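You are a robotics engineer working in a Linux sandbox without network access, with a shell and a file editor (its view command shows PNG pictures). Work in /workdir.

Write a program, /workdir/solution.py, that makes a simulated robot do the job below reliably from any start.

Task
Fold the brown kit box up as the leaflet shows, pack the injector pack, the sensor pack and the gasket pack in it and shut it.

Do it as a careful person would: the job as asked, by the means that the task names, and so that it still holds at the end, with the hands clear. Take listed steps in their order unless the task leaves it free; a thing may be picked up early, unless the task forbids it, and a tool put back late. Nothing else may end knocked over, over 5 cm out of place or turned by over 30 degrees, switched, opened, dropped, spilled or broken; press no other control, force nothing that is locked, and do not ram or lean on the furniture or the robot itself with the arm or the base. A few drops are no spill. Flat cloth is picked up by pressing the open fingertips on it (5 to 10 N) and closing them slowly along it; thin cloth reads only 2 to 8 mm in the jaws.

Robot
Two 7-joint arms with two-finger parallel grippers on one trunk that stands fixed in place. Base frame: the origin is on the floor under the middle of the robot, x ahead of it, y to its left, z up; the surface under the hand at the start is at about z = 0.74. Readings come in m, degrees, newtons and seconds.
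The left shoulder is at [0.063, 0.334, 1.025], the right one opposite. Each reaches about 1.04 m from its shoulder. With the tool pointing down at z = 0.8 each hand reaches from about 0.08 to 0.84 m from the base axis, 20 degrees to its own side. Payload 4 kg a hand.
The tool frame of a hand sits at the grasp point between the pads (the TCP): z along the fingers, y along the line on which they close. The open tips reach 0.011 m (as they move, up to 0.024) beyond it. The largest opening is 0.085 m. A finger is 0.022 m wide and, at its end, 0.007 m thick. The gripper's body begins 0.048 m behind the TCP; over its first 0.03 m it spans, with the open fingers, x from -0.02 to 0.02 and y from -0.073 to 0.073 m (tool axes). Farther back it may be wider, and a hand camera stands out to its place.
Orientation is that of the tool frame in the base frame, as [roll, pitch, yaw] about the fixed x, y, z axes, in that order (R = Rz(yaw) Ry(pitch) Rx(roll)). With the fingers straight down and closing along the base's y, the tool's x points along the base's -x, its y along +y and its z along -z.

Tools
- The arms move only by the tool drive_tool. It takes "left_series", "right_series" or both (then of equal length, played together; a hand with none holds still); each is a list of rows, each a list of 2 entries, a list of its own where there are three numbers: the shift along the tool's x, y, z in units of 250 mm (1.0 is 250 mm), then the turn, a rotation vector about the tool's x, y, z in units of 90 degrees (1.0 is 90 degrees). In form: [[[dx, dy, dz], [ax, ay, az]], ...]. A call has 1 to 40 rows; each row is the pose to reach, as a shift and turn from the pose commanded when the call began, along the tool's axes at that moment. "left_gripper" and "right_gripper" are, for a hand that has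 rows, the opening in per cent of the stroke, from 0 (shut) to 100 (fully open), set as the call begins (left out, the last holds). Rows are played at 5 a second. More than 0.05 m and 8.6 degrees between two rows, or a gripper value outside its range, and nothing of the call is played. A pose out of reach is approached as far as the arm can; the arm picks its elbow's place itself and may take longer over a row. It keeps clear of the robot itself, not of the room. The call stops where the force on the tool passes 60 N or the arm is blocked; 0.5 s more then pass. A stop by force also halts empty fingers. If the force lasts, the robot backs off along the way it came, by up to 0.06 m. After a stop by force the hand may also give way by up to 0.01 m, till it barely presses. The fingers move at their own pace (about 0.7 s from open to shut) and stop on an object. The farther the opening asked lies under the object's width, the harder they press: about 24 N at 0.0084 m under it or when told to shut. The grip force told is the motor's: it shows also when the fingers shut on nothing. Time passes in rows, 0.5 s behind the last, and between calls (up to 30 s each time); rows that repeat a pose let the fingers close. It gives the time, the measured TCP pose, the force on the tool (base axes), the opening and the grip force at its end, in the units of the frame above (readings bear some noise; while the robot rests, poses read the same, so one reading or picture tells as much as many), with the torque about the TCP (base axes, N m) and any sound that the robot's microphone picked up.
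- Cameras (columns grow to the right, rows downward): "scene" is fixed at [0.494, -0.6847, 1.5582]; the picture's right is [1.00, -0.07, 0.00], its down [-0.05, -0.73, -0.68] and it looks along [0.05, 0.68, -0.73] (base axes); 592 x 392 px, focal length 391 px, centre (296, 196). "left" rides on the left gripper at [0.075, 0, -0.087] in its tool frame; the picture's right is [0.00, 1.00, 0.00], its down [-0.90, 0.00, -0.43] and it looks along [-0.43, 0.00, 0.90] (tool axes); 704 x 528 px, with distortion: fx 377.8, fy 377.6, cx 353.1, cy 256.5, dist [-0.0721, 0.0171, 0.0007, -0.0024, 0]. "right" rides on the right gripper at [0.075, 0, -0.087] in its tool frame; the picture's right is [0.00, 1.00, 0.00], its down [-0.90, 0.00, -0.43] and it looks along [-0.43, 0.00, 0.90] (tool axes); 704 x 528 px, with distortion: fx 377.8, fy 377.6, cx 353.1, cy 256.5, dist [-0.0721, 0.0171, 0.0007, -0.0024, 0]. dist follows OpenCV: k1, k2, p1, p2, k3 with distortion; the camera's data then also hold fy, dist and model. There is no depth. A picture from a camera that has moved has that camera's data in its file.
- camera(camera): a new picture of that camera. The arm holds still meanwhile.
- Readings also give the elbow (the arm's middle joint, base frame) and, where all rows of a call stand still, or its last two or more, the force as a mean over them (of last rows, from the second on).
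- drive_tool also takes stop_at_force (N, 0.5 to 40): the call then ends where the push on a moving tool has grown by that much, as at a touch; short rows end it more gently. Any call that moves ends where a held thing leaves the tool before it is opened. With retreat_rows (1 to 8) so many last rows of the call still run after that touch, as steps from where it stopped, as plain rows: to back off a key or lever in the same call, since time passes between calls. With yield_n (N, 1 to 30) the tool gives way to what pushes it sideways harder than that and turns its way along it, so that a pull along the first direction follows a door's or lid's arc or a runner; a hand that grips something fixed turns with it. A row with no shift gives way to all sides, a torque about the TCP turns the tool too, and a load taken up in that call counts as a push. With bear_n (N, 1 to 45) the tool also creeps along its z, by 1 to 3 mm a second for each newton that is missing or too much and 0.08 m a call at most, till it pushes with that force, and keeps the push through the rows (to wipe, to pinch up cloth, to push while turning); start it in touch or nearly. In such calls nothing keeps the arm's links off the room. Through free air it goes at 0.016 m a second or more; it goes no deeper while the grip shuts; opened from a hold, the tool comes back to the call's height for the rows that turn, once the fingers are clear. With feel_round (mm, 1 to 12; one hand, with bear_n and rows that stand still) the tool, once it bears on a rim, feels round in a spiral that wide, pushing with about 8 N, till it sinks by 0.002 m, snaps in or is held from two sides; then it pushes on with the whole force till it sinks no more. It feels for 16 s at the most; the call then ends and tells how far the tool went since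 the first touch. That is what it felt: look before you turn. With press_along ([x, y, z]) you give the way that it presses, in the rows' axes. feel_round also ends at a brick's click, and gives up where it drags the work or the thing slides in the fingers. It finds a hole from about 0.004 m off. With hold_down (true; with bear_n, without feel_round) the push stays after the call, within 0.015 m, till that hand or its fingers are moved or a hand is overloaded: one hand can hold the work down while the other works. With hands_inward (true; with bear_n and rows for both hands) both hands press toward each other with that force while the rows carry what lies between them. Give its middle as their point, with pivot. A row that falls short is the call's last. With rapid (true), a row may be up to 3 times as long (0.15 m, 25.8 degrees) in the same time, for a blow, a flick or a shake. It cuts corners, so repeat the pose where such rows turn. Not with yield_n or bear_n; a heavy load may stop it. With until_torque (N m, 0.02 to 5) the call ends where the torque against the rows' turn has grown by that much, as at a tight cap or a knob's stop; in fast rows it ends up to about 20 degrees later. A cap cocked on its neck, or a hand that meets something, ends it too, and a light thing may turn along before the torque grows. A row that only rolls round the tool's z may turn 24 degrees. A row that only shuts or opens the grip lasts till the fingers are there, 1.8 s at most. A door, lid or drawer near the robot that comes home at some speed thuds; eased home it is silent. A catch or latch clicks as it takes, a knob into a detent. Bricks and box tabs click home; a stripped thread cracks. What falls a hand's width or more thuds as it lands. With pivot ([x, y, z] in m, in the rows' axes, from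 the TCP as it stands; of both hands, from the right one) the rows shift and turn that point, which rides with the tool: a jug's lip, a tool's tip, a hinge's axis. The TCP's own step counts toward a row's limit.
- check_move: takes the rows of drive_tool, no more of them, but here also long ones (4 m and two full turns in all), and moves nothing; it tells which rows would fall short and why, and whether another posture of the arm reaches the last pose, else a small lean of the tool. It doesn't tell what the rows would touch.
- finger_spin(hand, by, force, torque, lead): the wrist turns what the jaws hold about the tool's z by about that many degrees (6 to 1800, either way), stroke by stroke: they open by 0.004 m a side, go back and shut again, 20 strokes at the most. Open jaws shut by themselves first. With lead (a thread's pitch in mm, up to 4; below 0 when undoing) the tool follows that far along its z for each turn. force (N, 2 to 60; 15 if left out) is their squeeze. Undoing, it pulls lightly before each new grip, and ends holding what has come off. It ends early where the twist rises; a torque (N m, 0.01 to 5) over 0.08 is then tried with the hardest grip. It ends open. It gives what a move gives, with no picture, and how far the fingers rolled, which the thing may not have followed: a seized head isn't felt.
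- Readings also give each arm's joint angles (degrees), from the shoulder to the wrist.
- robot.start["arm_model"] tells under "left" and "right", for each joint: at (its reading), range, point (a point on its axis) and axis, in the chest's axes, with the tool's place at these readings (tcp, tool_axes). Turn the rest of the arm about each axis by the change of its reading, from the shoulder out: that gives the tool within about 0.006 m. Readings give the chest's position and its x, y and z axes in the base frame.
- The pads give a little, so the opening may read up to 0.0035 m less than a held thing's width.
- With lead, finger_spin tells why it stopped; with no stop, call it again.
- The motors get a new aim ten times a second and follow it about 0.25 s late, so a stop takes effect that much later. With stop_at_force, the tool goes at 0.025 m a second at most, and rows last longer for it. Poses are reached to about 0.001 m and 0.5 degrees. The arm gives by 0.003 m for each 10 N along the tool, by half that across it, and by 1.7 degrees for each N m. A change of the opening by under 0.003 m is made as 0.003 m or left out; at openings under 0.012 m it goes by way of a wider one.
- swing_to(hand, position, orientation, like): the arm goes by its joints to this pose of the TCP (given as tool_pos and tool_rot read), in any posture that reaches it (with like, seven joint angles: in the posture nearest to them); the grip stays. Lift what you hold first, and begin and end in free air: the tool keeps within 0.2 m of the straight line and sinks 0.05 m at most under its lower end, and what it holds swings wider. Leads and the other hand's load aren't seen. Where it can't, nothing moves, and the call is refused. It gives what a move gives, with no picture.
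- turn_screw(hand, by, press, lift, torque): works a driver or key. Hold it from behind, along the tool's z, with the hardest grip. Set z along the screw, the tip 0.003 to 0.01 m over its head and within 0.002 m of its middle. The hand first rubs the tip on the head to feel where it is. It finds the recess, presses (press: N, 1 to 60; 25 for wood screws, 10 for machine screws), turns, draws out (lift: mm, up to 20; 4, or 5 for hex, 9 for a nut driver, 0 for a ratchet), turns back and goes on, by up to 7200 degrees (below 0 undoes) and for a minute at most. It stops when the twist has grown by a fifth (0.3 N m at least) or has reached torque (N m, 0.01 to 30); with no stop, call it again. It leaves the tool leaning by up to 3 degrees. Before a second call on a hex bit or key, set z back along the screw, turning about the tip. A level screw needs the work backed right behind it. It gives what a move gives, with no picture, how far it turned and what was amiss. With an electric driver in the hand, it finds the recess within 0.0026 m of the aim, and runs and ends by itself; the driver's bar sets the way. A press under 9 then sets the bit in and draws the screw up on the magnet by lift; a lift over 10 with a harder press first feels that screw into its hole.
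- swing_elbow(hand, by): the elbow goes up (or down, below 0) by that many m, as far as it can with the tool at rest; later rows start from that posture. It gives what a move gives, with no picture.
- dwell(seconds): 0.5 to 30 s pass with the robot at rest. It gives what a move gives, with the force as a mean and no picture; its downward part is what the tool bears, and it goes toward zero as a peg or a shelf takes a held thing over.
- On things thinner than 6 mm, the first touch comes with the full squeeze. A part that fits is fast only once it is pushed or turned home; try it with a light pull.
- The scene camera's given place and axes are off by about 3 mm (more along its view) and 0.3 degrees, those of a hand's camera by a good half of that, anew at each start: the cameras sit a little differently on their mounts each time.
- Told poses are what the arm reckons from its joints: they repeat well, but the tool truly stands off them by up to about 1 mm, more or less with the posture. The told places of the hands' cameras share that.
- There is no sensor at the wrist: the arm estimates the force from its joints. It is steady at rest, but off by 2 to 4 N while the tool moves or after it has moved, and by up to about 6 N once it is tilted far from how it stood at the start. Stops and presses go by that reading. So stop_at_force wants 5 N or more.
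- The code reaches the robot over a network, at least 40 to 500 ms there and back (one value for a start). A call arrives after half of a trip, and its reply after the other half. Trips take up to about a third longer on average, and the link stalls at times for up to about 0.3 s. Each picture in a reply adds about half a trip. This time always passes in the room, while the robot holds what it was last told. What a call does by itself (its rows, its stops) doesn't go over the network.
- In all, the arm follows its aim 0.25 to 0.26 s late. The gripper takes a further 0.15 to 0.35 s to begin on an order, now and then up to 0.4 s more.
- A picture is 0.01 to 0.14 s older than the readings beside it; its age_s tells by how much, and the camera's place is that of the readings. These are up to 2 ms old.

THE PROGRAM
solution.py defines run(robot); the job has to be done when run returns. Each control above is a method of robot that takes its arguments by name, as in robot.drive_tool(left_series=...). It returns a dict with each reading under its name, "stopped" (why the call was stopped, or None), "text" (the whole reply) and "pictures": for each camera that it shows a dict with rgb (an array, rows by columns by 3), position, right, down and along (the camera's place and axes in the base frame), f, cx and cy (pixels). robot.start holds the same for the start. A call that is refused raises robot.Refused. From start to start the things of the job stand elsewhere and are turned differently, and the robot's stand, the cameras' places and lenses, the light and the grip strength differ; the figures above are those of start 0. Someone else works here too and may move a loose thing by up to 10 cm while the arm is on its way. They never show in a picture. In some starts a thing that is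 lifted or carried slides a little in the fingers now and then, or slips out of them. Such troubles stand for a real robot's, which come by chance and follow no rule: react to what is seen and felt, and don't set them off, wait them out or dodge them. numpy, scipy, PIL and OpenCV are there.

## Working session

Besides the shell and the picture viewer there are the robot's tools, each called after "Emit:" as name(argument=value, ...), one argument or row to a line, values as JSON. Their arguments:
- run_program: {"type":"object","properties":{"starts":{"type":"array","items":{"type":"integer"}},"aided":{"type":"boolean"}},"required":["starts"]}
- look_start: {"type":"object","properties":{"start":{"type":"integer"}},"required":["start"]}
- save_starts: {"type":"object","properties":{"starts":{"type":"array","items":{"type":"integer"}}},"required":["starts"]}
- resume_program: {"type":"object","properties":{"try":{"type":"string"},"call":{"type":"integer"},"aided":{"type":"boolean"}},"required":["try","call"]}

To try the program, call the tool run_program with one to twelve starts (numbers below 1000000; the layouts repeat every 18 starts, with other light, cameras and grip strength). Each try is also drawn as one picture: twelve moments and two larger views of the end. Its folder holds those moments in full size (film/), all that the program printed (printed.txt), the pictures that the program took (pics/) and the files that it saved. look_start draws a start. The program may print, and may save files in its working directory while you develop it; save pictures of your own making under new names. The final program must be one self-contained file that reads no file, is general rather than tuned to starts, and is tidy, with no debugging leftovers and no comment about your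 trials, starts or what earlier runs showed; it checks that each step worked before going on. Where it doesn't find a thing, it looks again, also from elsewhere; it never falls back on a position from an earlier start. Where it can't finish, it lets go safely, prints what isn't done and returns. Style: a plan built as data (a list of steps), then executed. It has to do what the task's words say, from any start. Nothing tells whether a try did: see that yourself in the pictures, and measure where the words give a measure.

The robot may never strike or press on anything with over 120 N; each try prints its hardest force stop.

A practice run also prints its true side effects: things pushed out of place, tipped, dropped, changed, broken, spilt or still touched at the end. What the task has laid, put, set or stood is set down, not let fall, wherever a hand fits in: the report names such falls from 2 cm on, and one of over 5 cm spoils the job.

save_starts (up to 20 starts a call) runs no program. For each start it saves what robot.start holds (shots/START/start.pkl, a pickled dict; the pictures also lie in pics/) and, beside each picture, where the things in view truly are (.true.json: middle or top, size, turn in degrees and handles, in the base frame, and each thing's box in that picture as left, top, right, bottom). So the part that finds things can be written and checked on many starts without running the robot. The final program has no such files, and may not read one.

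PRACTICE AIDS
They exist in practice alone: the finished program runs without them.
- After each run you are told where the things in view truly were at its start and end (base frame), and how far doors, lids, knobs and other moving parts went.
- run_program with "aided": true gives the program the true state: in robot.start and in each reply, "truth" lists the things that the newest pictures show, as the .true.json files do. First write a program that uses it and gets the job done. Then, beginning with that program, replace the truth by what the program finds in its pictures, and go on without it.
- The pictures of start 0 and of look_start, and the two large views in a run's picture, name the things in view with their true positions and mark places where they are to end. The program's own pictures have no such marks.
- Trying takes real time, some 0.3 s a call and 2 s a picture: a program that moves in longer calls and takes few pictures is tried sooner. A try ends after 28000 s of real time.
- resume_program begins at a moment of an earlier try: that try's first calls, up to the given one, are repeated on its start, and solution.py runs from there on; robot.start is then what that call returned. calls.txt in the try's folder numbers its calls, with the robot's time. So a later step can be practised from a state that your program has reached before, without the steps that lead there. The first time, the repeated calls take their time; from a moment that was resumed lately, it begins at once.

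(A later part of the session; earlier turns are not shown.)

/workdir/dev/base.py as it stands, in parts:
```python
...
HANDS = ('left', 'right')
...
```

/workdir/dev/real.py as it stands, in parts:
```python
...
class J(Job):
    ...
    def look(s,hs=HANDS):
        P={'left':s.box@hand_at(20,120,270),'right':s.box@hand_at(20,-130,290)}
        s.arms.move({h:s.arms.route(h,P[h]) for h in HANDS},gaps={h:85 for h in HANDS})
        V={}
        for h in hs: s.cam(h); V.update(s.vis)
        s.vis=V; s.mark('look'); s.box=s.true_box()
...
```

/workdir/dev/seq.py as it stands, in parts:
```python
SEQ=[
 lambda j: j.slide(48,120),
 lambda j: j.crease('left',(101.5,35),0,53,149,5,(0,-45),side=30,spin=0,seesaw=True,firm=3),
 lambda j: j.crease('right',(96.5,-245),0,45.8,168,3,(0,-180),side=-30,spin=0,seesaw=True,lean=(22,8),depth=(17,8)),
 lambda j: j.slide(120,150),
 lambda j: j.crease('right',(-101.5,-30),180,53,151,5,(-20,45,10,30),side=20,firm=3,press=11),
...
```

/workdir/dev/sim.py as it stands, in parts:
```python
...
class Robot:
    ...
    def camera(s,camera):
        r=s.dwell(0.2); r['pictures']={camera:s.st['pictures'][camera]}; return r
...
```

```bash
cd /workdir; cat dev/steps.py
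```

```text
# ---------------------------------------------------------------- the job

class Job:
    def __init__(self, robot):
        self.arms = Arms(robot)
        self.box = None
        self.edge = None

    def edge_in_box(self, v):
        """Where the table's front edge crosses the box's frame, at v along it."""
        return (self.edge - self.box[0, 3] - self.box[0, 1] * v) / self.box[0, 0]

    def pin(self, spot, height):
        """The shut hand with its lowest edge this high over the flat card. spot: u, v, lean, side, spin."""
        pose = hand_at(*spot[:2], CARD + height, *spot[2:])
        return self.box @ shift(z=abs(pose[2, 0]) * PAD + abs(pose[2, 1]) * 6.5) @ pose

    def slide(self, inset, y):
        """Drags the flat blank with both hands, till it lies square with its middle inset from the table's edge."""
        arms = self.arms
        spots = {'left': 30, 'right': -230}

        def hands(frame, z):
            return {h: frame @ hand_at(10, v, z, side=10 * SIDE[h]) for h, v in spots.items()}

        arms.move({h: arms.route(h, p) for h, p in hands(self.box, 12).items()}, gaps={h: 0 for h in HANDS})
        goal = flat(self.edge + inset, y, 0)
        n = int(max(apart(self.box, goal)[0] / 15, apart(self.box, goal)[1] / 2.5)) + 1
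        frames = [between(self.box, goal, t) for t in np.linspace(0, 1, n + 1)]
        path = [hands(frames[0], 3), hands(frames[0], 0.5)]
        for t, frame in zip(np.linspace(0, 1, n + 1), frames):
            path.append(hands(frame, 0.5))
            for h, v in spots.items():
                way = ((goal - self.box) @ [10, v, 0, 1])[:3]
                far = np.linalg.norm(way) + 1e-6
                path[-1][h] = shift(*(t * way / far * min(4 + 0.09 * far, 16, far))) @ path[-1][h]
        path += [path[-1]] + [{h: shift(z=z) @ p for h, p in path[-1].items()} for z in (4, 20)]
        arms.move({h: [p[h] for p in path] for h in HANDS})
        self.box = goal

    def drag(self, inset, y):
        arms = self.arms
        def hand(frame, z):
            return frame @ hand_at(10, 0, z, gap=85)
        goal = flat(self.edge + inset, y, 0)
        arms.move({'right': arms.route('right', hand(self.box, 12))}, gaps={'right': 85})
        n = int(max(apart(self.box, goal)[0] / 15, apart(self.box, goal)[1] / 2.5)) + 1
        arms.move({'right': [hand(self.box, 3), hand(self.box, -1)] + [hand(between(self.box, goal, t), -1) for t in np.linspace(0, 1, n + 1)] + [hand(goal, z) for z in (-1, -1, 4, 20)]})
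        self.mark('slid')
        self.box = goal

    def crease(self, hand, hinge, outward, length, angle, hold, pin, lean=(22, 22), side=0, spin=180, across=0, seesaw=False, depth=(17, 11), press=9, clear=25, start=0, firm=0, links=(), back=None):
        """Folds a flat panel over by angle. One hand pins the blank, the other gets under the panel's edge and follows its arc."""
        arms, other = self.arms, OTHER[hand]
        frame = self.box @ shift(*hinge, CARD / 2) @ turn('z', outward)
        point = (-PAD * cos(spin), -9 * sin(spin))

        def finger(a, inward=0.0, base=np.eye(4), tilt=0.0):
            now, deep = np.interp(a, (45, angle), lean), np.interp(a, (60, 110), depth)
            panel, left = base, a
            for width, limit in links:
                panel, left = panel @ turn('y', -min(left, limit)) @ shift(width), max(0.0, left - limit)
            rim = panel @ turn('y', -left) @ np.array([length, 0, -CARD / 2, 1])
            slope = max(a + tilt, 90 - now)
            return frame @ hand_at(rim[0] - deep * cos(slope) - inward, across * np.interp(a, (25, 70), (0, 1)),
                                   rim[2] - deep * sin(slope), now, side, spin, point=point)

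        if seesaw:
            pivot = self.edge_in_box(pin[1])

            def tipped(t):
                return shift(pivot) @ turn('y', -t) @ shift(-pivot)

            def hold_down(z, t=0.0):
                return self.box @ tipped(t) @ hand_at(min(pivot + 30, -25), pin[1], z, side=30 * SIDE[other], spin=90 * SIDE[hand], gap=85)

            def both(t):
                base = np.linalg.inv(frame) @ self.box @ tipped(t) @ np.linalg.inv(self.box) @ frame
                rise = (hinge[0] + length - pivot) * sin(10) - (hinge[0] - pivot) * sin(t)
                return np.degrees(np.arcsin(rise / length)) - t, base

            arms.move({other: arms.route(other, hold_down(18)) + [hold_down(8), hold_down(2)] + [hold_down(-2, t) for t in (0, 3.3, 6.7, 10)],
                       hand: arms.route(hand, finger(0, -22, both(10)[1], 10))}, gaps={other: 85, hand: 0})
            tilts = np.linspace(10, 0, 8)
            path = [finger(0, -8, both(10)[1], 10)] + [finger(both(t)[0], 2, both(t)[1], t) for t in [10, *tilts]]
            arms.move({hand: path, other: [hold_down(-4, 10)] * 2 + [hold_down(-4, t) for t in tilts]})
            first = both(0)[0]
            path = []
        else:
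            def hold_down(z):
                return self.pin(pin, z)

            arms.move({other: arms.route(other, hold_down(12)) + [hold_down(2), hold_down(-press / 2), hold_down(-press)],
                       hand: arms.route(hand, finger(start, -clear))}, gaps={other: 0, hand: 0})
            first = start
            path = [finger(start, -8), finger(start, 0)]
        self.mark('set')
        sweep = np.linspace(first, angle, int((angle - first) / min(9, 900 / length)) + 2)
        arms.move({hand: path + [finger(a, np.interp(a, (30, 70), (2.5, 0))) for a in sweep]})
        self.mark('folded')
        for _ in range(firm):
            lag = finger(angle)[:3, 3] - arms.pose(hand)[:3, 3]
            print('lag', lag)
            if np.linalg.norm(lag) > 1.2:
                arms.move({hand: [shift(*lag) @ arms.aim[hand]]})
                self.mark('firm')
        if hold:
            arms.wait(hold)
        back = np.linspace(angle, back or 0.55 * angle - 15, 6)
        away = frame[:3, :3] @ [12, 0, 25]
        way = [finger(a) for a in back[1:]] + [shift(*away) @ finger(back[-1])]
        arms.move({hand: way + [shift(z=50) @ way[-1]], other: [arms.aim[other]] * 7 + [shift(z=20) @ arms.aim[other], arms.raised(other, 110)]})
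        self.mark('left')

    def ears(self, ends, angle=155, rest=90, hold=3, side=89, start=-20):
        """Turns two diagonal ears in. Each hand grips one, so that they hold the box between them."""
        arms = self.arms

        def grip(hand, a, up=34):
            far, front = ends[hand], SIDE[hand]
            return (self.box @ shift(101.5 * far, 83.5 * front, CARD / 2) @ turn('y', (90 - side) * far) @ turn('z', a * far * front)
                    @ hand_at(0, 36 * front, up, spin=-90 * far * front))

        arms.move({h: arms.route(h, grip(h, start, 70)) + [grip(h, start)] for h in HANDS}, gaps={h: 44 for h in HANDS})
        self.mark('over')
        arms.move({}, gaps={h: 0 for h in HANDS})
        self.mark('shut'); print('gaps', arms.gap('left'), arms.gap('right'))
        arms.move({h: [grip(h, a) for a in np.linspace(start, angle, 23)] for h in HANDS})
        self.mark('folded')
        arms.wait(hold)
        arms.move({h: [grip(h, a) for a in np.linspace(angle, rest, 9)] for h in HANDS})
        arms.move({h: [grip(h, rest)] * 3 + [grip(h, rest, 90)] for h in HANDS}, gaps={h: 22 for h in HANDS})
        self.mark('left')

    def astride(self, front, height, gap, off=0.0, lean=0.0):
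        """The open hand over the front wall, the outer fingertip at this height of its outer face."""
        return (self.box @ shift(0, 86.5, CARD / 2) @ turn('x', front - 90)
                @ hand_at(0, CARD / 2 + off, height - CARD / 2, side=lean, gap=gap, point=(0, -gap / 2)))

    def roll(self, front=48, low=10):
        """Raises the front wall with one finger and rolls the inner wall over the ears with the other."""
        arms, astride = self.arms, self.astride
        spot = (10, -45, 0, -25, -90)
        arms.move({'right': arms.route('right', self.pin(spot, 12)) + [self.pin(spot, z) for z in (2, -4, -7)],
                   'left': arms.route('left', astride(front, 80, 46, 7, 15), 140) + [astride(front, 44, 46, 7, 15)]}, gaps={'left': 46, 'right': 0})
        self.mark('set')
        arms.move({'left': [astride(a, 44, 46, np.interp(a, (front, front + 12), (7, -1)), 15) for a in np.linspace(front, 90, 8)]})
        self.mark('raise')
        arms.move({'left': [astride(90, 37, 46, 0, 12), astride(90, 31, 46, 0, 8)]})
        self.mark('down')
        arms.move({'left': [astride(90, z, 32, 0, 6) for z in (31, 30, 26, 22)]}, gaps={'left': 32})
        self.mark('32')
        arms.move({'left': [astride(90, z, 24, 0, 2) for z in (22, 21, 17, 14)]}, gaps={'left': 24})
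        self.mark('24')
        pin = [self.pin(spot, -7)]
        arms.move({'left': [astride(90, low + 2, 22, 0, -2), astride(90, low, 22, 0, -4)], 'right': pin})
        arms.move({'left': [astride(90, low, 22, 0, -4)] * 3, 'right': pin}, gaps={'left': 0})
        self.mark('shut'); print(arms.gap('left'), arms.now['left_finger_force'])
        for _ in range(6):
            if arms.gap('left') < 10.5:
                break
            for lean in (6, -4):
                gap = arms.gap('left')
                arms.move({'left': [astride(90, low + 2, gap, 2, lean)] * 3, 'right': pin})
                self.mark('rock'); print(arms.gap('left'), arms.now['left_finger_force'], arms.now['left_moment'])
        arms.move({'left': [astride(90, low + 2, 9)] * 2, 'right': pin})
        self.mark('mid')
        arms.wait(2)
        self.mark('wait')
        arms.move({'left': [astride(90, low + 2, 9)] * 4 + [astride(90, 70, 9)], 'right': pin * 6 + [shift(z=20) @ pin[0], arms.raised('right', 120)]}, gaps={'left': 24})
        self.mark('open')

    def seat(self):
        arms = self.arms

        def top(z):
            return self.box @ hand_at(0, 83.4, z, spin=90)

        arms.move({'left': arms.route('left', top(70), 90)}, gaps={'left': 0})
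        for z in (54, 50, 46, 42):
            arms.move({'left': [top(z)] * 2})
            self.mark('press')
        arms.move({'left': [top(60), top(90)]})
        self.mark('left')

    def carry(self, inset, y):
        arms = self.arms
        goal = flat(self.edge + inset, y, 0)

        def grip(frame, z):
            return frame @ hand_at(0, 83.4, z)

        arms.move({'left': arms.route('left', grip(self.box, 70)) + [grip(self.box, 30)]}, gaps={'left': 32})
        arms.move({}, gaps={'left': 0})
        self.mark('held')
        arms.move({'left': [grip(goal, 30)]}, step=20)
        arms.move({'left': [grip(goal, 30)] * 3 + [grip(goal, 100)]}, gaps={'left': 32})
        self.box = goal
        self.mark('left')

    def pick(self, hand, place, size):
        arms = self.arms
        width = size[1]

        def grip(z):
            return place @ hand_at(0, 0, z, gap=width)

        low = max(7.0, size[2] - 17)
        arms.move({hand: arms.route(hand, grip(70), 200) + [grip(low)]}, gaps={hand: width + 22})
        arms.move({hand: [grip(low)] * 3}, gaps={hand: width - 6})
        self.mark('held'); print(arms.gap(hand), arms.now[hand + '_finger_force'])
        arms.move({hand: [grip(low + 20)]})
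        arms.wait(1)
        self.mark('up'); print(arms.gap(hand), arms.now[hand + '_finger_force'], arms.now[hand + '_wrist_force'])
        return low

    def put(self, hand, spot, size, low, height):
        arms = self.arms
        width = size[1]

        def grip(z):
            return self.box @ hand_at(*spot, CARD + low + z, gap=width)

        arms.move({hand: arms.route(hand, grip(66), height) + [grip(8), grip(0)]})
        self.mark('down')
        arms.move({hand: [grip(0)] * 3 + [grip(10), grip(80)]}, gaps={hand: width + 7})
        self.mark('left')

    def firm(self, poses, rounds=2):
        """Corrects the hands' aims by what the arms give under load."""
        arms = self.arms
        for _ in range(rounds):
            lags = {h: p[:3, 3] - arms.pose(h)[:3, 3] for h, p in poses.items()}
            print('lags', lags)
            if max(map(np.linalg.norm, lags.values())) > 1.2:
                arms.move({h: [shift(*lag) @ arms.aim[h]] for h, lag in lags.items()})

    def lid_finger(self, back, lid, off=0.0, inward=0.0):
        a = back + lid
        lean = np.interp(a, (40, 90, 180), (45, 35, 20))
        slope = max(a, 90 - lean)
        deep = np.interp(a, (60, 150), (20, 40))
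        v = 86.5 + 53.2 * cos(back) + 164.6 * cos(a) + CARD / 2 * sin(a) - deep * cos(slope) + off * sin(slope) - inward
        z = CARD / 2 + 53.2 * sin(back) + 164.6 * sin(a) - CARD / 2 * cos(a) - deep * sin(slope) - off * cos(slope)
        return self.box @ turn('z', -90) @ hand_at(v, -20, z, lean, point=(-PAD, 0))

    def flap_finger(self, rise, flap, off=0.0, lever=27):
        """The left fingertips on the tuck flap, with the lid this many degrees above level."""
        slope = rise - flap
        v = -86.5 + 163.3 * cos(rise) + lever * cos(slope) - (CARD / 2 + off) * sin(slope)
        z = 54.5 + 163.3 * sin(rise) + lever * sin(slope) + (CARD / 2 + off) * cos(slope)
        return self.box @ turn('z', 90) @ hand_at(v, 0, z, 25, point=(-PAD, 0))

    def wall_finger(self, sign, off, z):
        """Fingertips against the outside of the front (1) or back (-1) wall."""
        return self.box @ turn('z', 90 * sign) @ hand_at(87.8 + off, 0, z, 30, point=(-PAD, 0))

    def close(self, start=15, rise=27, rest=60, tuck=106):
        arms = self.arms
        lid, flap, wall = self.lid_finger, self.flap_finger, self.wall_finger
        arms.move({'left': arms.route('left', wall(1, 10, 26)) + [wall(1, 0.5, 26)],
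                   'right': arms.route('right', lid(start, 0, 0, -40), 200)}, gaps={'left': 0, 'right': 0})
        self.mark('set')
        arms.move({'right': [lid(start, 0)] + [lid(a, 0) for a in np.linspace(start, 90, 14)] + [lid(90, a) for a in np.linspace(0, 90 - rise, 12)]})
        self.mark('lid')
        arms.move({'left': [wall(1, 45, 26), shift(z=70) @ wall(1, 45, 26), flap(rise, rest, 25), flap(rise, rest, 8), flap(rise, rest, -4)]})
        self.mark('flap')
        arms.move({'right': [lid(90, 90 - rise, 25), wall(-1, 25, 110), wall(-1, 15, 42), wall(-1, 2, 42)]})
        self.mark('back')
        steps = np.linspace(0, 1, 7)
        arms.move({'left': [flap(rise - 2, rest + t * (tuck - rest), -4) for t in steps], 'right': [wall(-1, 2 - 6 * t, 42) for t in steps]})
        self.mark('push')
        self.firm({'left': flap(rise - 2, tuck), 'right': wall(-1, 0, 42)})
        self.mark('firm')
        lag = arms.aim['left'] @ np.linalg.inv(flap(rise - 2, tuck))
        arms.move({'left': [lag @ flap(a, tuck) for a in np.linspace(rise - 2, 13.5, 6)]})
        self.mark('in')
        arms.move({'left': [flap(13.5, tuck, 5), flap(13.5, tuck, 25)], 'right': [wall(-1, 0, 42)]})
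        self.mark('off')

        def press(a, off=0.0):
            return self.box @ shift(0, -86.5, 54.5) @ turn('x', a) @ hand_at(0, 145, CARD / 2 + off, spin=90)

        arms.move({'left': [shift(z=60) @ arms.aim['left'], press(15, 25)] + [press(a) for a in np.linspace(15, -2, 7)]})
        self.mark('shut')
        arms.move({'left': [press(-2, -5)]})
        self.mark('shut')
        arms.wait(3)
        arms.move({'left': [press(0, 3), press(0, 80)], 'right': [wall(-1, 10, 42), wall(-1, 20, 130)]})
        self.mark('left')
        arms.wait(15)
        self.mark('wait')
```

```bash
cd /workdir; cat dev/seq.py; cat dev/real.py; cat /tmp/run.py; cat dev/grid.py
```

```text
SEQ=[
 lambda j: j.slide(48,120),
 lambda j: j.crease('left',(101.5,35),0,53,149,5,(0,-45),side=30,spin=0,seesaw=True,firm=3),
 lambda j: j.crease('right',(96.5,-245),0,45.8,168,3,(0,-180),side=-30,spin=0,seesaw=True,lean=(22,8),depth=(17,8)),
 lambda j: j.slide(120,150),
 lambda j: j.crease('right',(-101.5,-30),180,53,151,5,(-20,45,10,30),side=20,firm=3,press=11),
 lambda j: j.crease('right',(-96.5,-225),180,45.8,170,3,(10,-175,10,30),side=0,lean=(22,8),depth=(17,8)),
 lambda j: j.ears({'left':-1,'right':1}),
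 lambda j: j.ears({'left':1,'right':-1}),
 lambda j: j.slide(55,70),
 lambda j: j.crease('right',(j.edge_in_box(-340)-19,-303),-90,47,108,3,(10,-185,0,30,90),lean=(40,25),depth=(14,11),across=60,spin=90),
 lambda j: j.crease('left',(j.edge_in_box(200)-22,86.5),90,51.7,225,3,(10,-20,0,-30,-90),lean=(40,0),depth=(14,14),across=-50,spin=-90,links=((53.1,90),(6.2,97)),back=150),
 lambda j: j.roll(),
 lambda j: j.seat(),
 lambda j: j.crease('right',(j.edge_in_box(-300)-19,-86.5),-90,216.5,90,3,(10,10,0,30,90),lean=(40,25),depth=(14,20),across=60,spin=90),
 lambda j: j.carry(150,80),
 lambda j: j.pack('left','injector pack',(90,40,27),(-22,-49.5),110),
 lambda j: j.pack('left','sensor pack',(65,48,26),(-42,17),110),
 lambda j: j.pack('right','gasket pack',(75,52,20),(44,8),210),
 lambda j: j.close(),
]


import pickle
np.set_printoptions(precision=1,suppress=True,linewidth=200)
short=lambda k:''.join(w[0] for w in k.split()).upper()
PIV={'lid flap':(0,-303),'lid':(0,-139.7),'back wall':(0,-86.5),'front wall':(0,86.5)}
class J(Job):
    def __init__(s,r,edge=None):
        super().__init__(r); s.r=r; s.edge=edge; s.T={}; s.take(r.start); s.arms.note=s.note; s.n=0; s.shots=[]
        s.box=s.true_box()
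    def take(s,r):
        s.vis={t['name'].replace('brown kit box','').strip():t for t in r.get('truth',[])}; s.T.update(s.vis)
    def note(s):
        r=s.arms.now; s.take(r)
        for l in r['text'].split('\n'):
            if l.strip() and not any(k in l for k in ('mean force','time:','_tool_','_wrist_','_moment','_finger_','_joint a','_elbow','chest','joints allow')): print('  !',l[:230])
    def true_box(s):
        t=s.T['']; c=np.array(t['centre'])*1000; yaw=(t['yaw']%360)-180
        if 'left side' in s.vis and 'right side' in s.vis:
            d=np.subtract(s.vis['left side']['pivot'],s.vis['right side']['pivot']); y2=np.degrees(np.arctan2(d[1],d[0]))
            yaw=np.clip(y2,yaw-.5,yaw+.5)
        return flat(c[0],c[1],yaw)
    def cam(s,h):
        r=s.r.camera(camera=h); s.take(r); p=r['pictures'][h]
        ok,buf=cv2.imencode('.png',p['rgb'][:,:,::-1])
        s.shots.append(dict(p,rgb=buf,truth=r.get('truth'),hand=h,gap=s.arms.gap(h) if h in HANDS else 0)); pickle.dump(s.shots,open('shots.pkl','wb'))
    def look(s,hs=HANDS):
        P={'left':s.box@hand_at(20,120,270),'right':s.box@hand_at(20,-130,290)}
        s.arms.move({h:s.arms.route(h,P[h]) for h in HANDS},gaps={h:85 for h in HANDS})
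        V={}
        for h in hs: s.cam(h); V.update(s.vis)
        s.vis=V; s.mark('look'); s.box=s.true_box()
    def mark(s,tag):
        s.take(s.arms.now) if tag!='look' else 0
        n=s.arms.now; b=s.true_box(); B=s.box[:3,:3].T
        print(f'{tag:6s} t={n["time"]:.0f}',' '.join(f'{short(k)}={t["now"]:.0f}' for k,t in sorted(s.vis.items()) if abs(t.get('now',0))>1),'box',(np.linalg.inv(s.box)@b)[:2,3],f'{heading(b)-heading(s.box):.1f} tilt {s.T[""]["tilt"]}',*[f'{h[0]}{np.round(B@n[h+"_wrist_force"]).astype(int)}' for h in HANDS if tag not in('look','left')])
    def home(s):
        for h,y in(('left',330),('right',-250)):
            p=hand_at(520,y,1000)
            s.arms.now=s.r.swing_to(hand=h,position=list(p[:3,3]/1000),orientation=list(Rotation.from_matrix(p[:3,:3]).as_euler('xyz',degrees=True)),like=[0,30,0,85,0,70,0])
            s.arms.aim[h]=s.arms.pose(h); print(h,s.arms.now[h+'_joint angles'],s.arms.now['time'])
    def pack(s,h,name,size,spot,height):
        t=s.T[name]; print(t); c=np.array(t['centre'])*1000
        p=flat(c[0],c[1],(t['yaw']+90)%180-90)
        s.arms.move({h:s.arms.route(h,p@hand_at(-20,0,130),200),OTHER[h]:[s.arms.raised(OTHER[h],220),s.box@hand_at(0,-SIDE[h]*330,230)]},gaps={h:85}); s.cam(h)
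        t=s.T[name]; c=np.array(t['centre'])*1000; p=flat(c[0],c[1],(t['yaw']+90)%180-90)
        low=s.pick(h,p,size); s.cam(h); s.put(h,spot,size,low,height); s.cam(h)
        t=s.T[name]; print((np.linalg.inv(s.box)@np.r_[np.array(t['centre'])*1000,1])[:3],t['yaw'])
def run(robot):
    robot.start['truth']=robot.camera(camera='right')['truth']
    j=J(robot,352)
    j.close(20); j.look()
import cv2,glob,numpy as np,sys
f=sorted(glob.glob(f'/workdir/runs/{sys.argv[1]}*/pics/*_{sys.argv[2]}.png'))
print([x.split('/')[-1] for x in f])
if len(sys.argv)>3: f=[f[int(i)] for i in sys.argv[3:]]
im=[cv2.resize(cv2.imread(x),(704,528)) for x in f]
if len(im)%2 and len(im)>1: im.append(im[0]*0)
g=im[0] if len(im)==1 else np.vstack([np.hstack(im[i:i+2]) for i in range(0,len(im),2)])
cv2.imwrite('/tmp/v.png',(255*(g/255)**0.8).astype(np.uint8))
```

```bash
cd /workdir; cat > /tmp/run.py <<'E'
def run(robot):
    robot.start['truth']=robot.camera(camera='right')['truth']
    j=J(robot,352)
    j.look()
    print(j.T.keys())
    for i in range(9,len(SEQ)):
        print('STEP',i)
        SEQ[i](j)
        if i not in (11,15,16): j.look(('right',) if i in (9,13) else ('left',) if i in (10,12) else HANDS)
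E
cat dev/base.py dev/steps.py dev/real.py dev/seq.py /tmp/run.py > solution.py
```

```text
(no output)
```

Emit:
resume_program(
  try="019_start10",
  call=75,
  aided=true,
)

```text
start 10: the program ran to its end; ended at 407 s after 101 calls; force stops 5, the hardest at 82 N; side effects: none; picture: runs/030_start10/film.png
truly, at the start (base frame, m): brown kit box middle [0.569, 0.06, 0.741], turned -177.0 degrees; injector pack middle [0.703, 0.377, 0.753], turned 29.0 degrees; brown kit box inside top [0.569, 0.058, 0.743], turned -177.0 degrees; sensor pack middle [0.554, 0.41, 0.753], turned -2.0 degrees; gasket pack middle [0.678, -0.412, 0.75], turned -141.0 degrees; brown kit box inner wall middle [0.56, 0.232, 0.741], turned to -0.0 degrees (shut 90.0, open 0.0); brown kit box wall top middle [0.562, 0.203, 0.741], turned to -0.0 degrees (shut 90.0, open 0.0); brown kit box front wall middle [0.563, 0.173, 0.741], turned to -0.0 degrees (shut 90.0, open 0.0); brown kit box right front ear middle [0.435, 0.166, 0.741], turned to -0.0 degrees (shut 90.0, open 0.0); brown kit box right lid wing middle [0.462, -0.17, 0.741], turned to 0.0 degrees (shut 90.0, open 0.0); brown kit box right back ear middle [0.446, -0.059, 0.741], turned to 0.0 degrees (shut 90.0, open 0.0); brown kit box left front ear middle [0.691, 0.179, 0.741], turned to -0.0 degrees (shut 90.0, open 0.0); brown kit box lid middle [0.58, -0.161, 0.741], turned to 0.0 degrees (shut 90.0, open 0.0); brown kit box back wall middle [0.574, -0.053, 0.741], turned to -0.0 degrees (shut 90.0, open 0.0); brown kit box lid flap middle [0.585, -0.264, 0.741], turned to 0.0 degrees (shut 90.0, open 0.0); brown kit box right side middle [0.441, 0.054, 0.741], turned to 0.0 degrees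 (shut 90.0, open 0.0)
truly, at the end (base frame, m): brown kit box middle [0.515, -0.075, 0.741], turned -179.0 degrees; injector pack middle [0.505, -0.103, 0.756], turned -19.0 degrees; brown kit box inside top [0.515, -0.077, 0.743], turned -179.0 degrees; sensor pack middle [0.476, -0.044, 0.756], turned -7.0 degrees; gasket pack middle [0.561, -0.062, 0.753], turned 180.0 degrees; brown kit box lid flap middle [0.516, -0.167, 0.932], turned to 57.2 degrees (shut 90.0, open 0.0); brown kit box lid middle [0.517, -0.199, 0.842], turned to 76.7 degrees (shut 90.0, open 0.0); brown kit box left lid wing middle [0.611, -0.177, 0.842], turned to 96.2 degrees (shut 90.0, open 0.0); brown kit box wall top middle [0.514, 0.008, 0.796], turned to 72.9 degrees (shut 90.0, open 0.0); brown kit box right lid wing middle [0.421, -0.18, 0.842], turned to 93.5 degrees (shut 90.0, open 0.0); brown kit box inner wall middle [0.514, 0.005, 0.77], turned to 106.0 degrees (shut 90.0, open 0.0); brown kit box front wall middle [0.514, 0.012, 0.768], turned to 89.8 degrees (shut 90.0, open 0.0); brown kit box left front ear middle [0.587, 0.009, 0.769], turned to 89.9 degrees (shut 90.0, open 0.0); brown kit box left side middle [0.617, -0.074, 0.768], turned to 88.3 degrees (shut 90.0, open 0.0); brown kit box right side middle [0.413, -0.076, 0.768], turned to 88.3 degrees (shut 90.0, open 0.0); brown kit box left back ear middle [0.59, -0.15, 0.769], turned to 103.6 degrees (shut 90.0, open 0.0)
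truly, parts that move: brown kit box inner wall turns from 90 (shut) to 0 (open) degrees: -0 at the start, -0 to 106.9 on the way, 106 at the end; brown kit box wall top turns from 90 (shut) to 0 (open) degrees: -0 at the start, -0 to 98.5 on the way, 72.9 at the end; brown kit box front wall turns from 90 (shut) to 0 (open) degrees: -0 at the start, -0 to 90.6 on the way, 89.8 at the end; brown kit box right front ear turns from 90 (shut) to 0 (open) degrees: -0 at the start, -54.3 to 151.9 on the way, 89.9 at the end; brown kit box right lid wing turns from 90 (shut) to 0 (open) degrees: 0 at the start, 0 to 163.7 on the way, 93.5 at the end; brown kit box right back ear turns from 90 (shut) to 0 (open) degrees: 0 at the start, -54.2 to 172 on the way, 164.1 at the end; brown kit box left front ear turns from 90 (shut) to 0 (open) degrees: -0 at the start, -45.8 to 153 on the way, 89.9 at the end; brown kit box lid turns from 90 (shut) to 0 (open) degrees: 0 at the start, 0 to 127.7 on the way, 76.7 at the end
125 L=128 LF=58 RBE=172 RFE=90 RLW=125 RS=88 WT=77 box [  21. -147.] 1.0 tilt 0 l[ 0  2 -2] r[-2  1  6]
  ! stops so far: 2, the hardest at 82 N
  ! stopped in row 3 (right hand): the force on the tool passed its limit at 82 N (the readings are from after the stop); the commanded pose is now the measured one
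push   t=371 FW=90 IW=104 LFE=90 LLW=126 L=127 LF=58 RBE=172 RFE=90 RLW=126 RS=88 WT=75 box [  25. -140.] 1.0 tilt 0 l[ 1  1 -1] r[ 0 -1  4]
lags {'left': array([ -0.5, -14.9, -11.2]), 'right': array([ -8.3,   4.9, -44.6])}
  ! stops so far: 3, the hardest at 82 N
  ! stopped in row 1 (right hand): the force on the tool passed its limit at 80 N (the readings are from after the stop); the commanded pose is now the measured one
lags {'left': array([ 0.5, -3.8, -3.2]), 'right': array([ -9.7,   2.1, -43.7])}
  ! stops so far: 4, the hardest at 82 N
  ! stopped in row 1 (right hand): the force on the tool passed its limit at 77 N (the readings are from after the stop); the commanded pose is now the measured one
firm   t=373 FW=90 IW=106 LFE=90 LLW=132 L=126 LF=59 RBE=172 RFE=90 RLW=132 RS=88 WT=73 box [  28. -139.] 2.0 tilt 0 l[0 3 0] r[-1 -2  6]
  ! stops so far: 4, the hardest at 82 N
in     t=375 FW=90 IW=106 LFE=90 LLW=125 L=125 LF=59 RBE=172 RFE=90 RLW=124 RS=88 WT=73 box [  28. -139.] 2.0 tilt 0 l[-1  1  0] r[-2 -3  8]
  ! stops so far: 5, the hardest at 82 N
  ! stopped in row 2 (right hand): the force on the tool passed its limit at 70 N (the readings are from after the stop); the commanded pose is now the measured one
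off    t=376 FW=90 IW=106 LFE=90 LLW=127 L=124 LF=59 RBE=172 RFE=90 RLW=127 RS=88 WT=73 box [  29. -138.] 1.0 tilt 0 l[0 3 2] r[0 0 2]
  ! stops so far: 5, the hardest at 82 N
shut   t=380 FW=90 IW=106 LFE=90 LLW=122 L=124 LF=59 RBE=172 RFE=90 RLW=122 RS=88 WT=73 box [  29. -138.] 1.0 tilt 0 l[-1  1  0] r[-1 -1  6]
  ! stops so far: 5, the hardest at 82 N
shut   t=380 FW=90 IW=106 LFE=90 LLW=122 L=124 LF=59 RBE=172 RFE=90 RLW=122 RS=88 WT=73 box [  29. -138.] 1.0 tilt 0 l[0 0 0] r[-1 -1  5]
  ! stops so far: 5, the hardest at 82 N
left   t=386 FW=90 IW=106 LFE=90 LLW=107 L=114 LF=58 RBE=164 RFE=90 RLW=104 RS=88 WT=73 box [  13. -155.] 1.0 tilt 0
wait   t=402 FW=90 IW=106 LFE=90 LLW=107 L=113 LF=58 RBE=164 RFE=90 RLW=104 RS=88 WT=73 box [  13. -155.] 1.0 tilt 0 l[-2  1  2] r[ 2  0 -2]
  ! stops so far: 5, the hardest at 82 N
look   t=406 FW=90 IW=106 LFE=90 LLW=96 LS=88 L=77 LF=57 RFE=90 RLW=94 RS=88 WT=73 box [  13. -155.] 0.6 tilt 0
```

```bash
cd /workdir; cat runs/030_start10/printed.txt | cut -c1-220
```

```text
look   t=187 LBE=87 LFE=88 LLW=96 LS=89 RBE=87 RFE=87 RS=89 box [0. 0.] 0.3 tilt 0
dict_keys(['', 'injector pack', 'inside', 'sensor pack', 'gasket pack', 'left front ear', 'right front ear', 'left back ear', 'left lid wing', 'right back ear', 'left side', 'front wall', 'lid', 'wall top', 'back wall', 
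STEP 9
set    t=192 LBE=87 LFE=88 LLW=96 LS=89 RBE=87 RFE=87 RLW=93 RS=89 box [-0. -1.] 0.0 tilt 0 l[-3  5 15] r[ 2 -1 -2]
folded t=196 LBE=87 LFE=88 LLW=96 LS=89 LF=102 RBE=87 RFE=87 RLW=93 RS=89 box [ 2. -0.] 0.0 tilt 0 l[-2  6 14] r[ 0 -4  0]
left   t=202 LBE=87 LFE=88 LLW=96 LS=89 LF=57 RBE=87 RFE=87 RLW=93 RS=89 box [ 2. -0.] 0.0 tilt 0
look   t=207 LBE=87 LFE=88 LLW=96 LS=89 RBE=87 RFE=87 RS=89 box [ 2. -0.] 0.0 tilt 0
STEP 10
set    t=213 LBE=87 LFE=88 LS=89 RBE=87 RFE=87 RS=89 box [-0.  0.] 0.0 tilt 0 l[0 1 1] r[-4 -4 20]
folded t=219 FW=90 IW=44 LBE=87 LFE=90 LS=90 RBE=87 RFE=90 RS=90 WT=98 box [ 1. -0.] -0.6 tilt 0 l[-2 -4  9] r[-2 -4 19]
left   t=225 FW=51 IW=23 LBE=87 LFE=88 LS=90 RBE=87 RFE=87 RS=90 WT=56 box [ 1. -0.] -0.6 tilt 0
look   t=230 FW=51 IW=23 LBE=87 LFE=88 LLW=96 LS=90 RBE=87 RFE=87 RS=90 WT=56 box [ 1. -0.] -0.6 tilt 0
STEP 11
set    t=235 FW=51 IW=25 LBE=87 LFE=88 LS=90 RBE=87 RFE=87 RS=90 WT=65 box [0. 0.] 0.0 tilt 0 l[2 2 1] r[-3 -5 14]
raise  t=237 FW=90 IW=26 LBE=87 LFE=90 LS=90 RBE=87 RFE=90 RS=89 WT=67 box [0. 0.] 0.0 tilt 0 l[-2  4 -3] r[-3 -4 13]
down   t=238 FW=90 IW=30 LBE=87 LFE=90 LS=90 RBE=87 RFE=90 RS=89 WT=84 box [0. 0.] 0.0 tilt 0 l[-2  2  3] r[-3 -5 14]
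32     t=239 FW=89 IW=41 LBE=87 LFE=90 LS=90 RBE=87 RFE=90 RS=90 WT=97 box [0. 0.] 0.0 tilt 0 l[1 2 3] r[-3 -4 14]
24     t=241 FW=89 IW=60 LBE=87 LFE=90 LS=90 RBE=87 RFE=90 RS=90 WT=97 box [0. 0.] 0.3 tilt 0 l[-1  2  4] r[-2 -4 13]
shut   t=244 FW=91 IW=85 LBE=87 LFE=92 LS=90 RBE=87 RFE=92 RS=90 WT=80 box [0. 0.] 0.3 tilt 0 l[-2  8  8] r[-2 -4 13]
21.6 21.9
rock   t=246 FW=89 IW=98 LBE=87 LFE=90 LS=90 RBE=87 RFE=90 RS=90 WT=74 box [0. 0.] 0.3 tilt 0 l[2 4 3] r[-2 -4 14]
15.2 23.7 [-0.1, -0.03, -0.04]
rock   t=247 FW=90 IW=107 LBE=87 LFE=91 LS=90 RBE=87 RFE=91 RS=90 WT=68 box [0. 0.] 0.3 tilt 0 l[-2  3  3] r[-2 -4 13]
13.6 17.5 [-0.66, -0.58, 0.01]
rock   t=249 FW=90 IW=106 LBE=87 LFE=90 LS=90 RBE=87 RFE=90 RS=90 WT=74 box [0. 0.] 0.3 tilt 0 l[ 1 -2 -1] r[-2 -4 14]
12.0 25.2 [0.97, -0.27, 0.14]
  ! heard: click, click
rock   t=250 FW=90 IW=100 LBE=87 LFE=90 LS=90 RBE=87 RFE=90 RS=90 WT=80 box [-0.  1.] 0.0 tilt 0 l[1 3 1] r[-2 -3 13]
10.4 27.4 [-0.7, -0.32, 0.19]
mid    t=252 FW=90 IW=100 LBE=87 LFE=90 LS=90 RBE=87 RFE=90 RS=90 WT=80 box [0. 0.] 0.0 tilt 0 l[1 3 1] r[-2 -3 13]
wait   t=254 FW=90 IW=100 LBE=87 LFE=90 LS=90 RBE=87 RFE=90 RS=90 WT=80 box [0. 0.] 0.3 tilt 0 l[1 3 2] r[-2 -3 13]
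open   t=257 FW=90 IW=99 LBE=87 LFE=90 LS=90 RBE=87 RFE=90 RS=90 WT=81 box [0. 0.] 0.3 tilt 0 l[-1  0 -2] r[2 1 0]
STEP 12
press  t=262 FW=90 IW=97 LBE=87 LFE=90 LS=90 RBE=87 RFE=90 RS=90 WT=82 box [0. 0.] 0.3 tilt 0 l[0 2 7] r[2 1 1]
press  t=263 FW=90 IW=94 LBE=87 LFE=90 LS=90 RBE=87 RFE=90 RS=90 WT=85 box [0. 0.] 0.3 tilt 0 l[-2  2 14] r[2 1 1]
press  t=264 FW=90 IW=91 LBE=87 LFE=90 LS=90 RBE=87 RFE=90 RS=90 WT=88 box [0. 0.] 0.3 tilt 0 l[-4  3 22] r[2 1 1]
press  t=265 FW=90 IW=88 LBE=87 LFE=90 LS=90 RBE=87 RFE=90 RS=90 WT=91 box [0. 0.] 0.3 tilt 0 l[-6  4 32] r[2 1 1]
left   t=266 FW=90 IW=88 LBE=87 LFE=90 LS=90 RBE=87 RFE=90 RS=90 WT=91 box [0. 0.] 0.3 tilt 0
look   t=271 FW=90 IW=88 LBE=87 LFE=90 LLW=96 LS=90 RBE=87 RFE=90 RS=90 WT=91 box [0. 0.] 0.3 tilt 0
STEP 13
set    t=276 FW=90 IW=88 LBE=87 LFE=90 LS=90 LF=48 RBE=87 RFE=90 RS=90 WT=91 box [ 4. 13.] -0.6 tilt 0 l[-4  5 21] r[ 2  0 -1]
folded t=282 FW=90 IW=88 LBE=87 LFE=90 LS=90 RBE=87 RFE=90 RLW=93 RS=90 WT=91 box [ 4. 13.] -0.6 tilt 0 l[-3  5 20] r[-1 -1  1]
left   t=288 FW=90 IW=88 LBE=87 LFE=90 LS=90 LF=57 RBE=87 RFE=90 RS=90 WT=91 box [ 4. 13.] -0.6 tilt 0
look   t=293 FW=90 IW=88 LBE=87 LFE=90 LLW=96 LS=90 L=18 LF=57 RFE=90 RLW=93 WT=91 box [ 4. 13.] -1.0 tilt 0
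STEP 14
held   t=297 FW=90 IW=89 LBE=87 LFE=90 LLW=96 LS=90 RBE=87 RFE=90 RS=90 WT=91 box [-0.  0.] 0.4 tilt 0 l[-1  1 -2] r[1 1 2]
left   t=301 FW=90 IW=89 LBE=87 LFE=90 LS=90 RBE=87 RFE=90 RLW=93 RS=90 WT=90 box [0. 0.] 0.3 tilt 0
look   t=303 FW=90 IW=89 LBE=87 LFE=90 LLW=96 LS=90 L=18 LF=57 RFE=90 RLW=93 WT=90 box [0. 0.] 0.0 tilt 0
STEP 15
{'name': 'injector pack', 'centre': [0.703, 0.377, 0.753], 'size': [0.09, 0.04, 0.027], 'yaw': 29.0, 'tilt': 0, 'foot_top_z': [0.74, 0.767]}
held   t=310 FW=90 IW=89 LFE=90 LLW=96 LS=90 L=18 LF=57 RBE=87 RLW=93 WT=90 box [0. 0.] 0.0 tilt 0 l[ 0  0 -1] r[1 0 2]
39.199999999999996 13.7
up     t=313 FW=90 IW=89 LFE=90 LLW=96 LS=90 L=18 LF=57 RBE=87 RLW=93 WT=90 box [0. 0.] 0.0 tilt 0 l[-1  3 -2] r[0 0 2]
39.199999999999996 13.9 [-1.1, 3.2, -1.7]
down   t=316 FW=90 IW=89 LBE=87 LFE=90 LS=90 L=18 RBE=87 RFE=90 RS=90 WT=90 box [0. 0.] 0.5 tilt 0 l[0 1 0] r[0 1 2]
left   t=319 FW=90 IW=89 LBE=87 LFE=90 LS=90 LF=57 RBE=87 RFE=90 RS=90 WT=90 box [0. 0.] 0.5 tilt 0
[-22. -50.  16.] 0.0
STEP 16
{'name': 'sensor pack', 'centre': [0.554, 0.41, 0.753], 'size': [0.065, 0.048, 0.026], 'yaw': -2.0, 'tilt': 0, 'foot_top_z': [0.74, 0.766]}
held   t=326 FW=90 IW=89 LFE=90 LLW=96 LS=90 L=18 LF=57 RFE=90 RLW=93 WT=90 box [0. 0.] 0.0 tilt 0 l[0 0 0] r[1 1 1]
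47.199999999999996 13.3
up     t=329 FW=90 IW=89 LFE=90 LLW=96 LS=90 L=18 LF=57 RFE=90 RLW=93 WT=90 box [0. 0.] 0.0 tilt 0 l[-1  1 -2] r[1 1 1]
47.199999999999996 13.9 [-0.9, 1.0, -2.1]
down   t=332 FW=90 IW=89 LBE=87 LFE=90 LS=90 LF=57 RBE=87 RFE=90 RS=90 WT=90 box [0. 0.] 0.5 tilt 0 l[-1  1 -2] r[ 0 -1  1]
left   t=334 FW=90 IW=89 LBE=87 LFE=90 LS=90 LF=57 RBE=87 RFE=90 RS=90 WT=90 box [0. 0.] 0.5 tilt 0
[-41.  17.  16.] 0.0
STEP 17
{'name': 'gasket pack', 'centre': [0.678, -0.412, 0.75], 'size': [0.075, 0.052, 0.02], 'yaw': -141.0, 'tilt': 0, 'foot_top_z': [0.74, 0.76]}
held   t=342 FW=90 IW=89 LFE=90 LLW=96 LS=90 L=18 LF=57 RFE=90 RLW=93 RS=90 WT=90 box [0. 0.] 0.5 tilt 0 l[ 0 -1 -1] r[2 0 1]
51.2 12.9
up     t=344 FW=90 IW=89 LFE=90 LLW=96 LS=90 L=18 LF=57 RFE=90 RLW=93 RS=90 WT=90 box [0. 0.] 0.5 tilt 0 l[ 0 -1 -1] r[ 1 -1  0]
51.2 13.1 [0.6, -1.0, 0.4]
down   t=349 FW=90 IW=89 LBE=87 LFE=90 LLW=96 LS=90 RBE=87 RFE=90 RS=90 WT=90 box [0. 0.] 0.5 tilt 0 l[ 0 -2 -1] r[1 1 3]
left   t=352 FW=90 IW=89 LBE=87 LFE=90 LLW=96 LS=90 RBE=87 RFE=90 RS=90 WT=90 box [0. 0.] 0.5 tilt 0
[44.  8. 13.] 180.0
look   t=355 FW=90 IW=89 LBE=87 LFE=90 LLW=96 L=18 LF=57 RBE=87 RFE=90 RLW=93 WT=90 box [0. 0.] 0.0 tilt 0
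STEP 18
set    t=360 FW=90 IW=89 LFE=90 LLW=96 LS=90 L=18 LF=57 RFE=90 RLW=93 RS=90 WT=90 box [0. 0.] 0.3 tilt 0 l[1 3 0] r[ 1 -1  1]
lid    t=366 FW=90 IW=89 LFE=90 LLW=108 L=122 LF=57 RBE=169 RFE=90 RLW=107 RS=90 WT=90 box [-1.  0.] -1.0 tilt 0 l[2 2 0] r[0 1 2]
flap   t=368 FW=90 IW=89 LFE=90 LLW=107 L=122 LF=57 RBE=170 RFE=90 RLW=104 RS=90 WT=90 box [-1.  0.] -1.0 tilt 0 l[0 0 0] r[0 0 1]
  ! stops so far: 1, the hardest at 81 N
  ! stopped in row 7 (right hand): the force on the tool passed its limit at 81 N (the readings are from after the stop); the commanded pose is now the measured one
back   t=370 FW=90 IW=102 LFE=90 LLW=125 L=128 LF=58 RBE=172 RFE=90 RLW=125 RS=88 WT=77 box [  21. -147.] 1.0 tilt 0 l[ 0  2 -2] r[-2  1  6]
  ! stops so far: 2, the hardest at 82 N
  ! stopped in row 3 (right hand): the force on the tool passed its limit at 82 N (the readings are from after the stop); the commanded pose is now the measured one
push   t=371 FW=90 IW=104 LFE=90 LLW=126 L=127 LF=58 RBE=172 RFE=90 RLW=126 RS=88 WT=75 box [  25. -140.] 1.0 tilt 0 l[ 1  1 -1] r[ 0 -1  4]
lags {'left': array([ -0.5, -14.9, -11.2]), 'right': array([ -8.3,   4.9, -44.6])}
  ! stops so far: 3, the hardest at 82 N
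  ! stopped in row 1 (right hand): the force on the tool passed its limit at 80 N (the readings are from after the stop); the commanded pose is now the measured one
lags {'left': array([ 0.5, -3.8, -3.2]), 'right': array([ -9.7,   2.1, -43.7])}
  ! stops so far: 4, the hardest at 82 N
  ! stopped in row 1 (right hand): the force on the tool passed its limit at 77 N (the readings are from after the stop); the commanded pose is now the measured one
firm   t=373 FW=90 IW=106 LFE=90 LLW=132 L=126 LF=59 RBE=172 RFE=90 RLW=132 RS=88 WT=73 box [  28. -139.] 2.0 tilt 0 l[0 3 0] r[-1 -2  6]
  ! stops so far: 4, the hardest at 82 N
in     t=375 FW=90 IW=106 LFE=90 LLW=125 L=125 LF=59 RBE=172 RFE=90 RLW=124 RS=88 WT=73 box [  28. -139.] 2.0 tilt 0 l[-1  1  0] r[-2 -3  8]
  ! stops so far: 5, the hardest at 82 N
  ! stopped in row 2 (right hand): the force on the tool passed its limit at 70 N (the readings are from after the stop); the commanded pose is now the measured one
off    t=376 FW=90 IW=106 LFE=90 LLW=127 L=124 LF=59 RBE=172 RFE=90 RLW=127 RS=88 WT=73 box [  29. -138.] 1.0 tilt 0 l[0 3 2] r[0 0 2]
  ! stops so far: 5, the hardest at 82 N
shut   t=380 FW=90 IW=106 LFE=90 LLW=122 L=124 LF=59 RBE=172 RFE=90 RLW=122 RS=88 WT=73 box [  29. -138.] 1.0 tilt 0 l[-1  1  0] r[-1 -1  6]
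  ! stops so far: 5, the hardest at 82 N
shut   t=380 FW=90 IW=106 LFE=90 LLW=122 L=124 LF=59 RBE=172 RFE=90 RLW=122 RS=88 WT=73 box [  29. -138.] 1.0 tilt 0 l[0 0 0] r[-1 -1  5]
  ! stops so far: 5, the hardest at 82 N
left   t=386 FW=90 IW=106 LFE=90 LLW=107 L=114 LF=58 RBE=164 RFE=90 RLW=104 RS=88 WT=73 box [  13. -155.] 1.0 tilt 0
wait   t=402 FW=90 IW=106 LFE=90 LLW=107 L=113 LF=58 RBE=164 RFE=90 RLW=104 RS=88 WT=73 box [  13. -155.] 1.0 tilt 0 l[-2  1  2] r[ 2  0 -2]
  ! stops so far: 5, the hardest at 82 N
look   t=406 FW=90 IW=106 LFE=90 LLW=96 LS=88 L=77 LF=57 RFE=90 RLW=94 RS=88 WT=73 box [  13. -155.] 0.6 tilt 0
```

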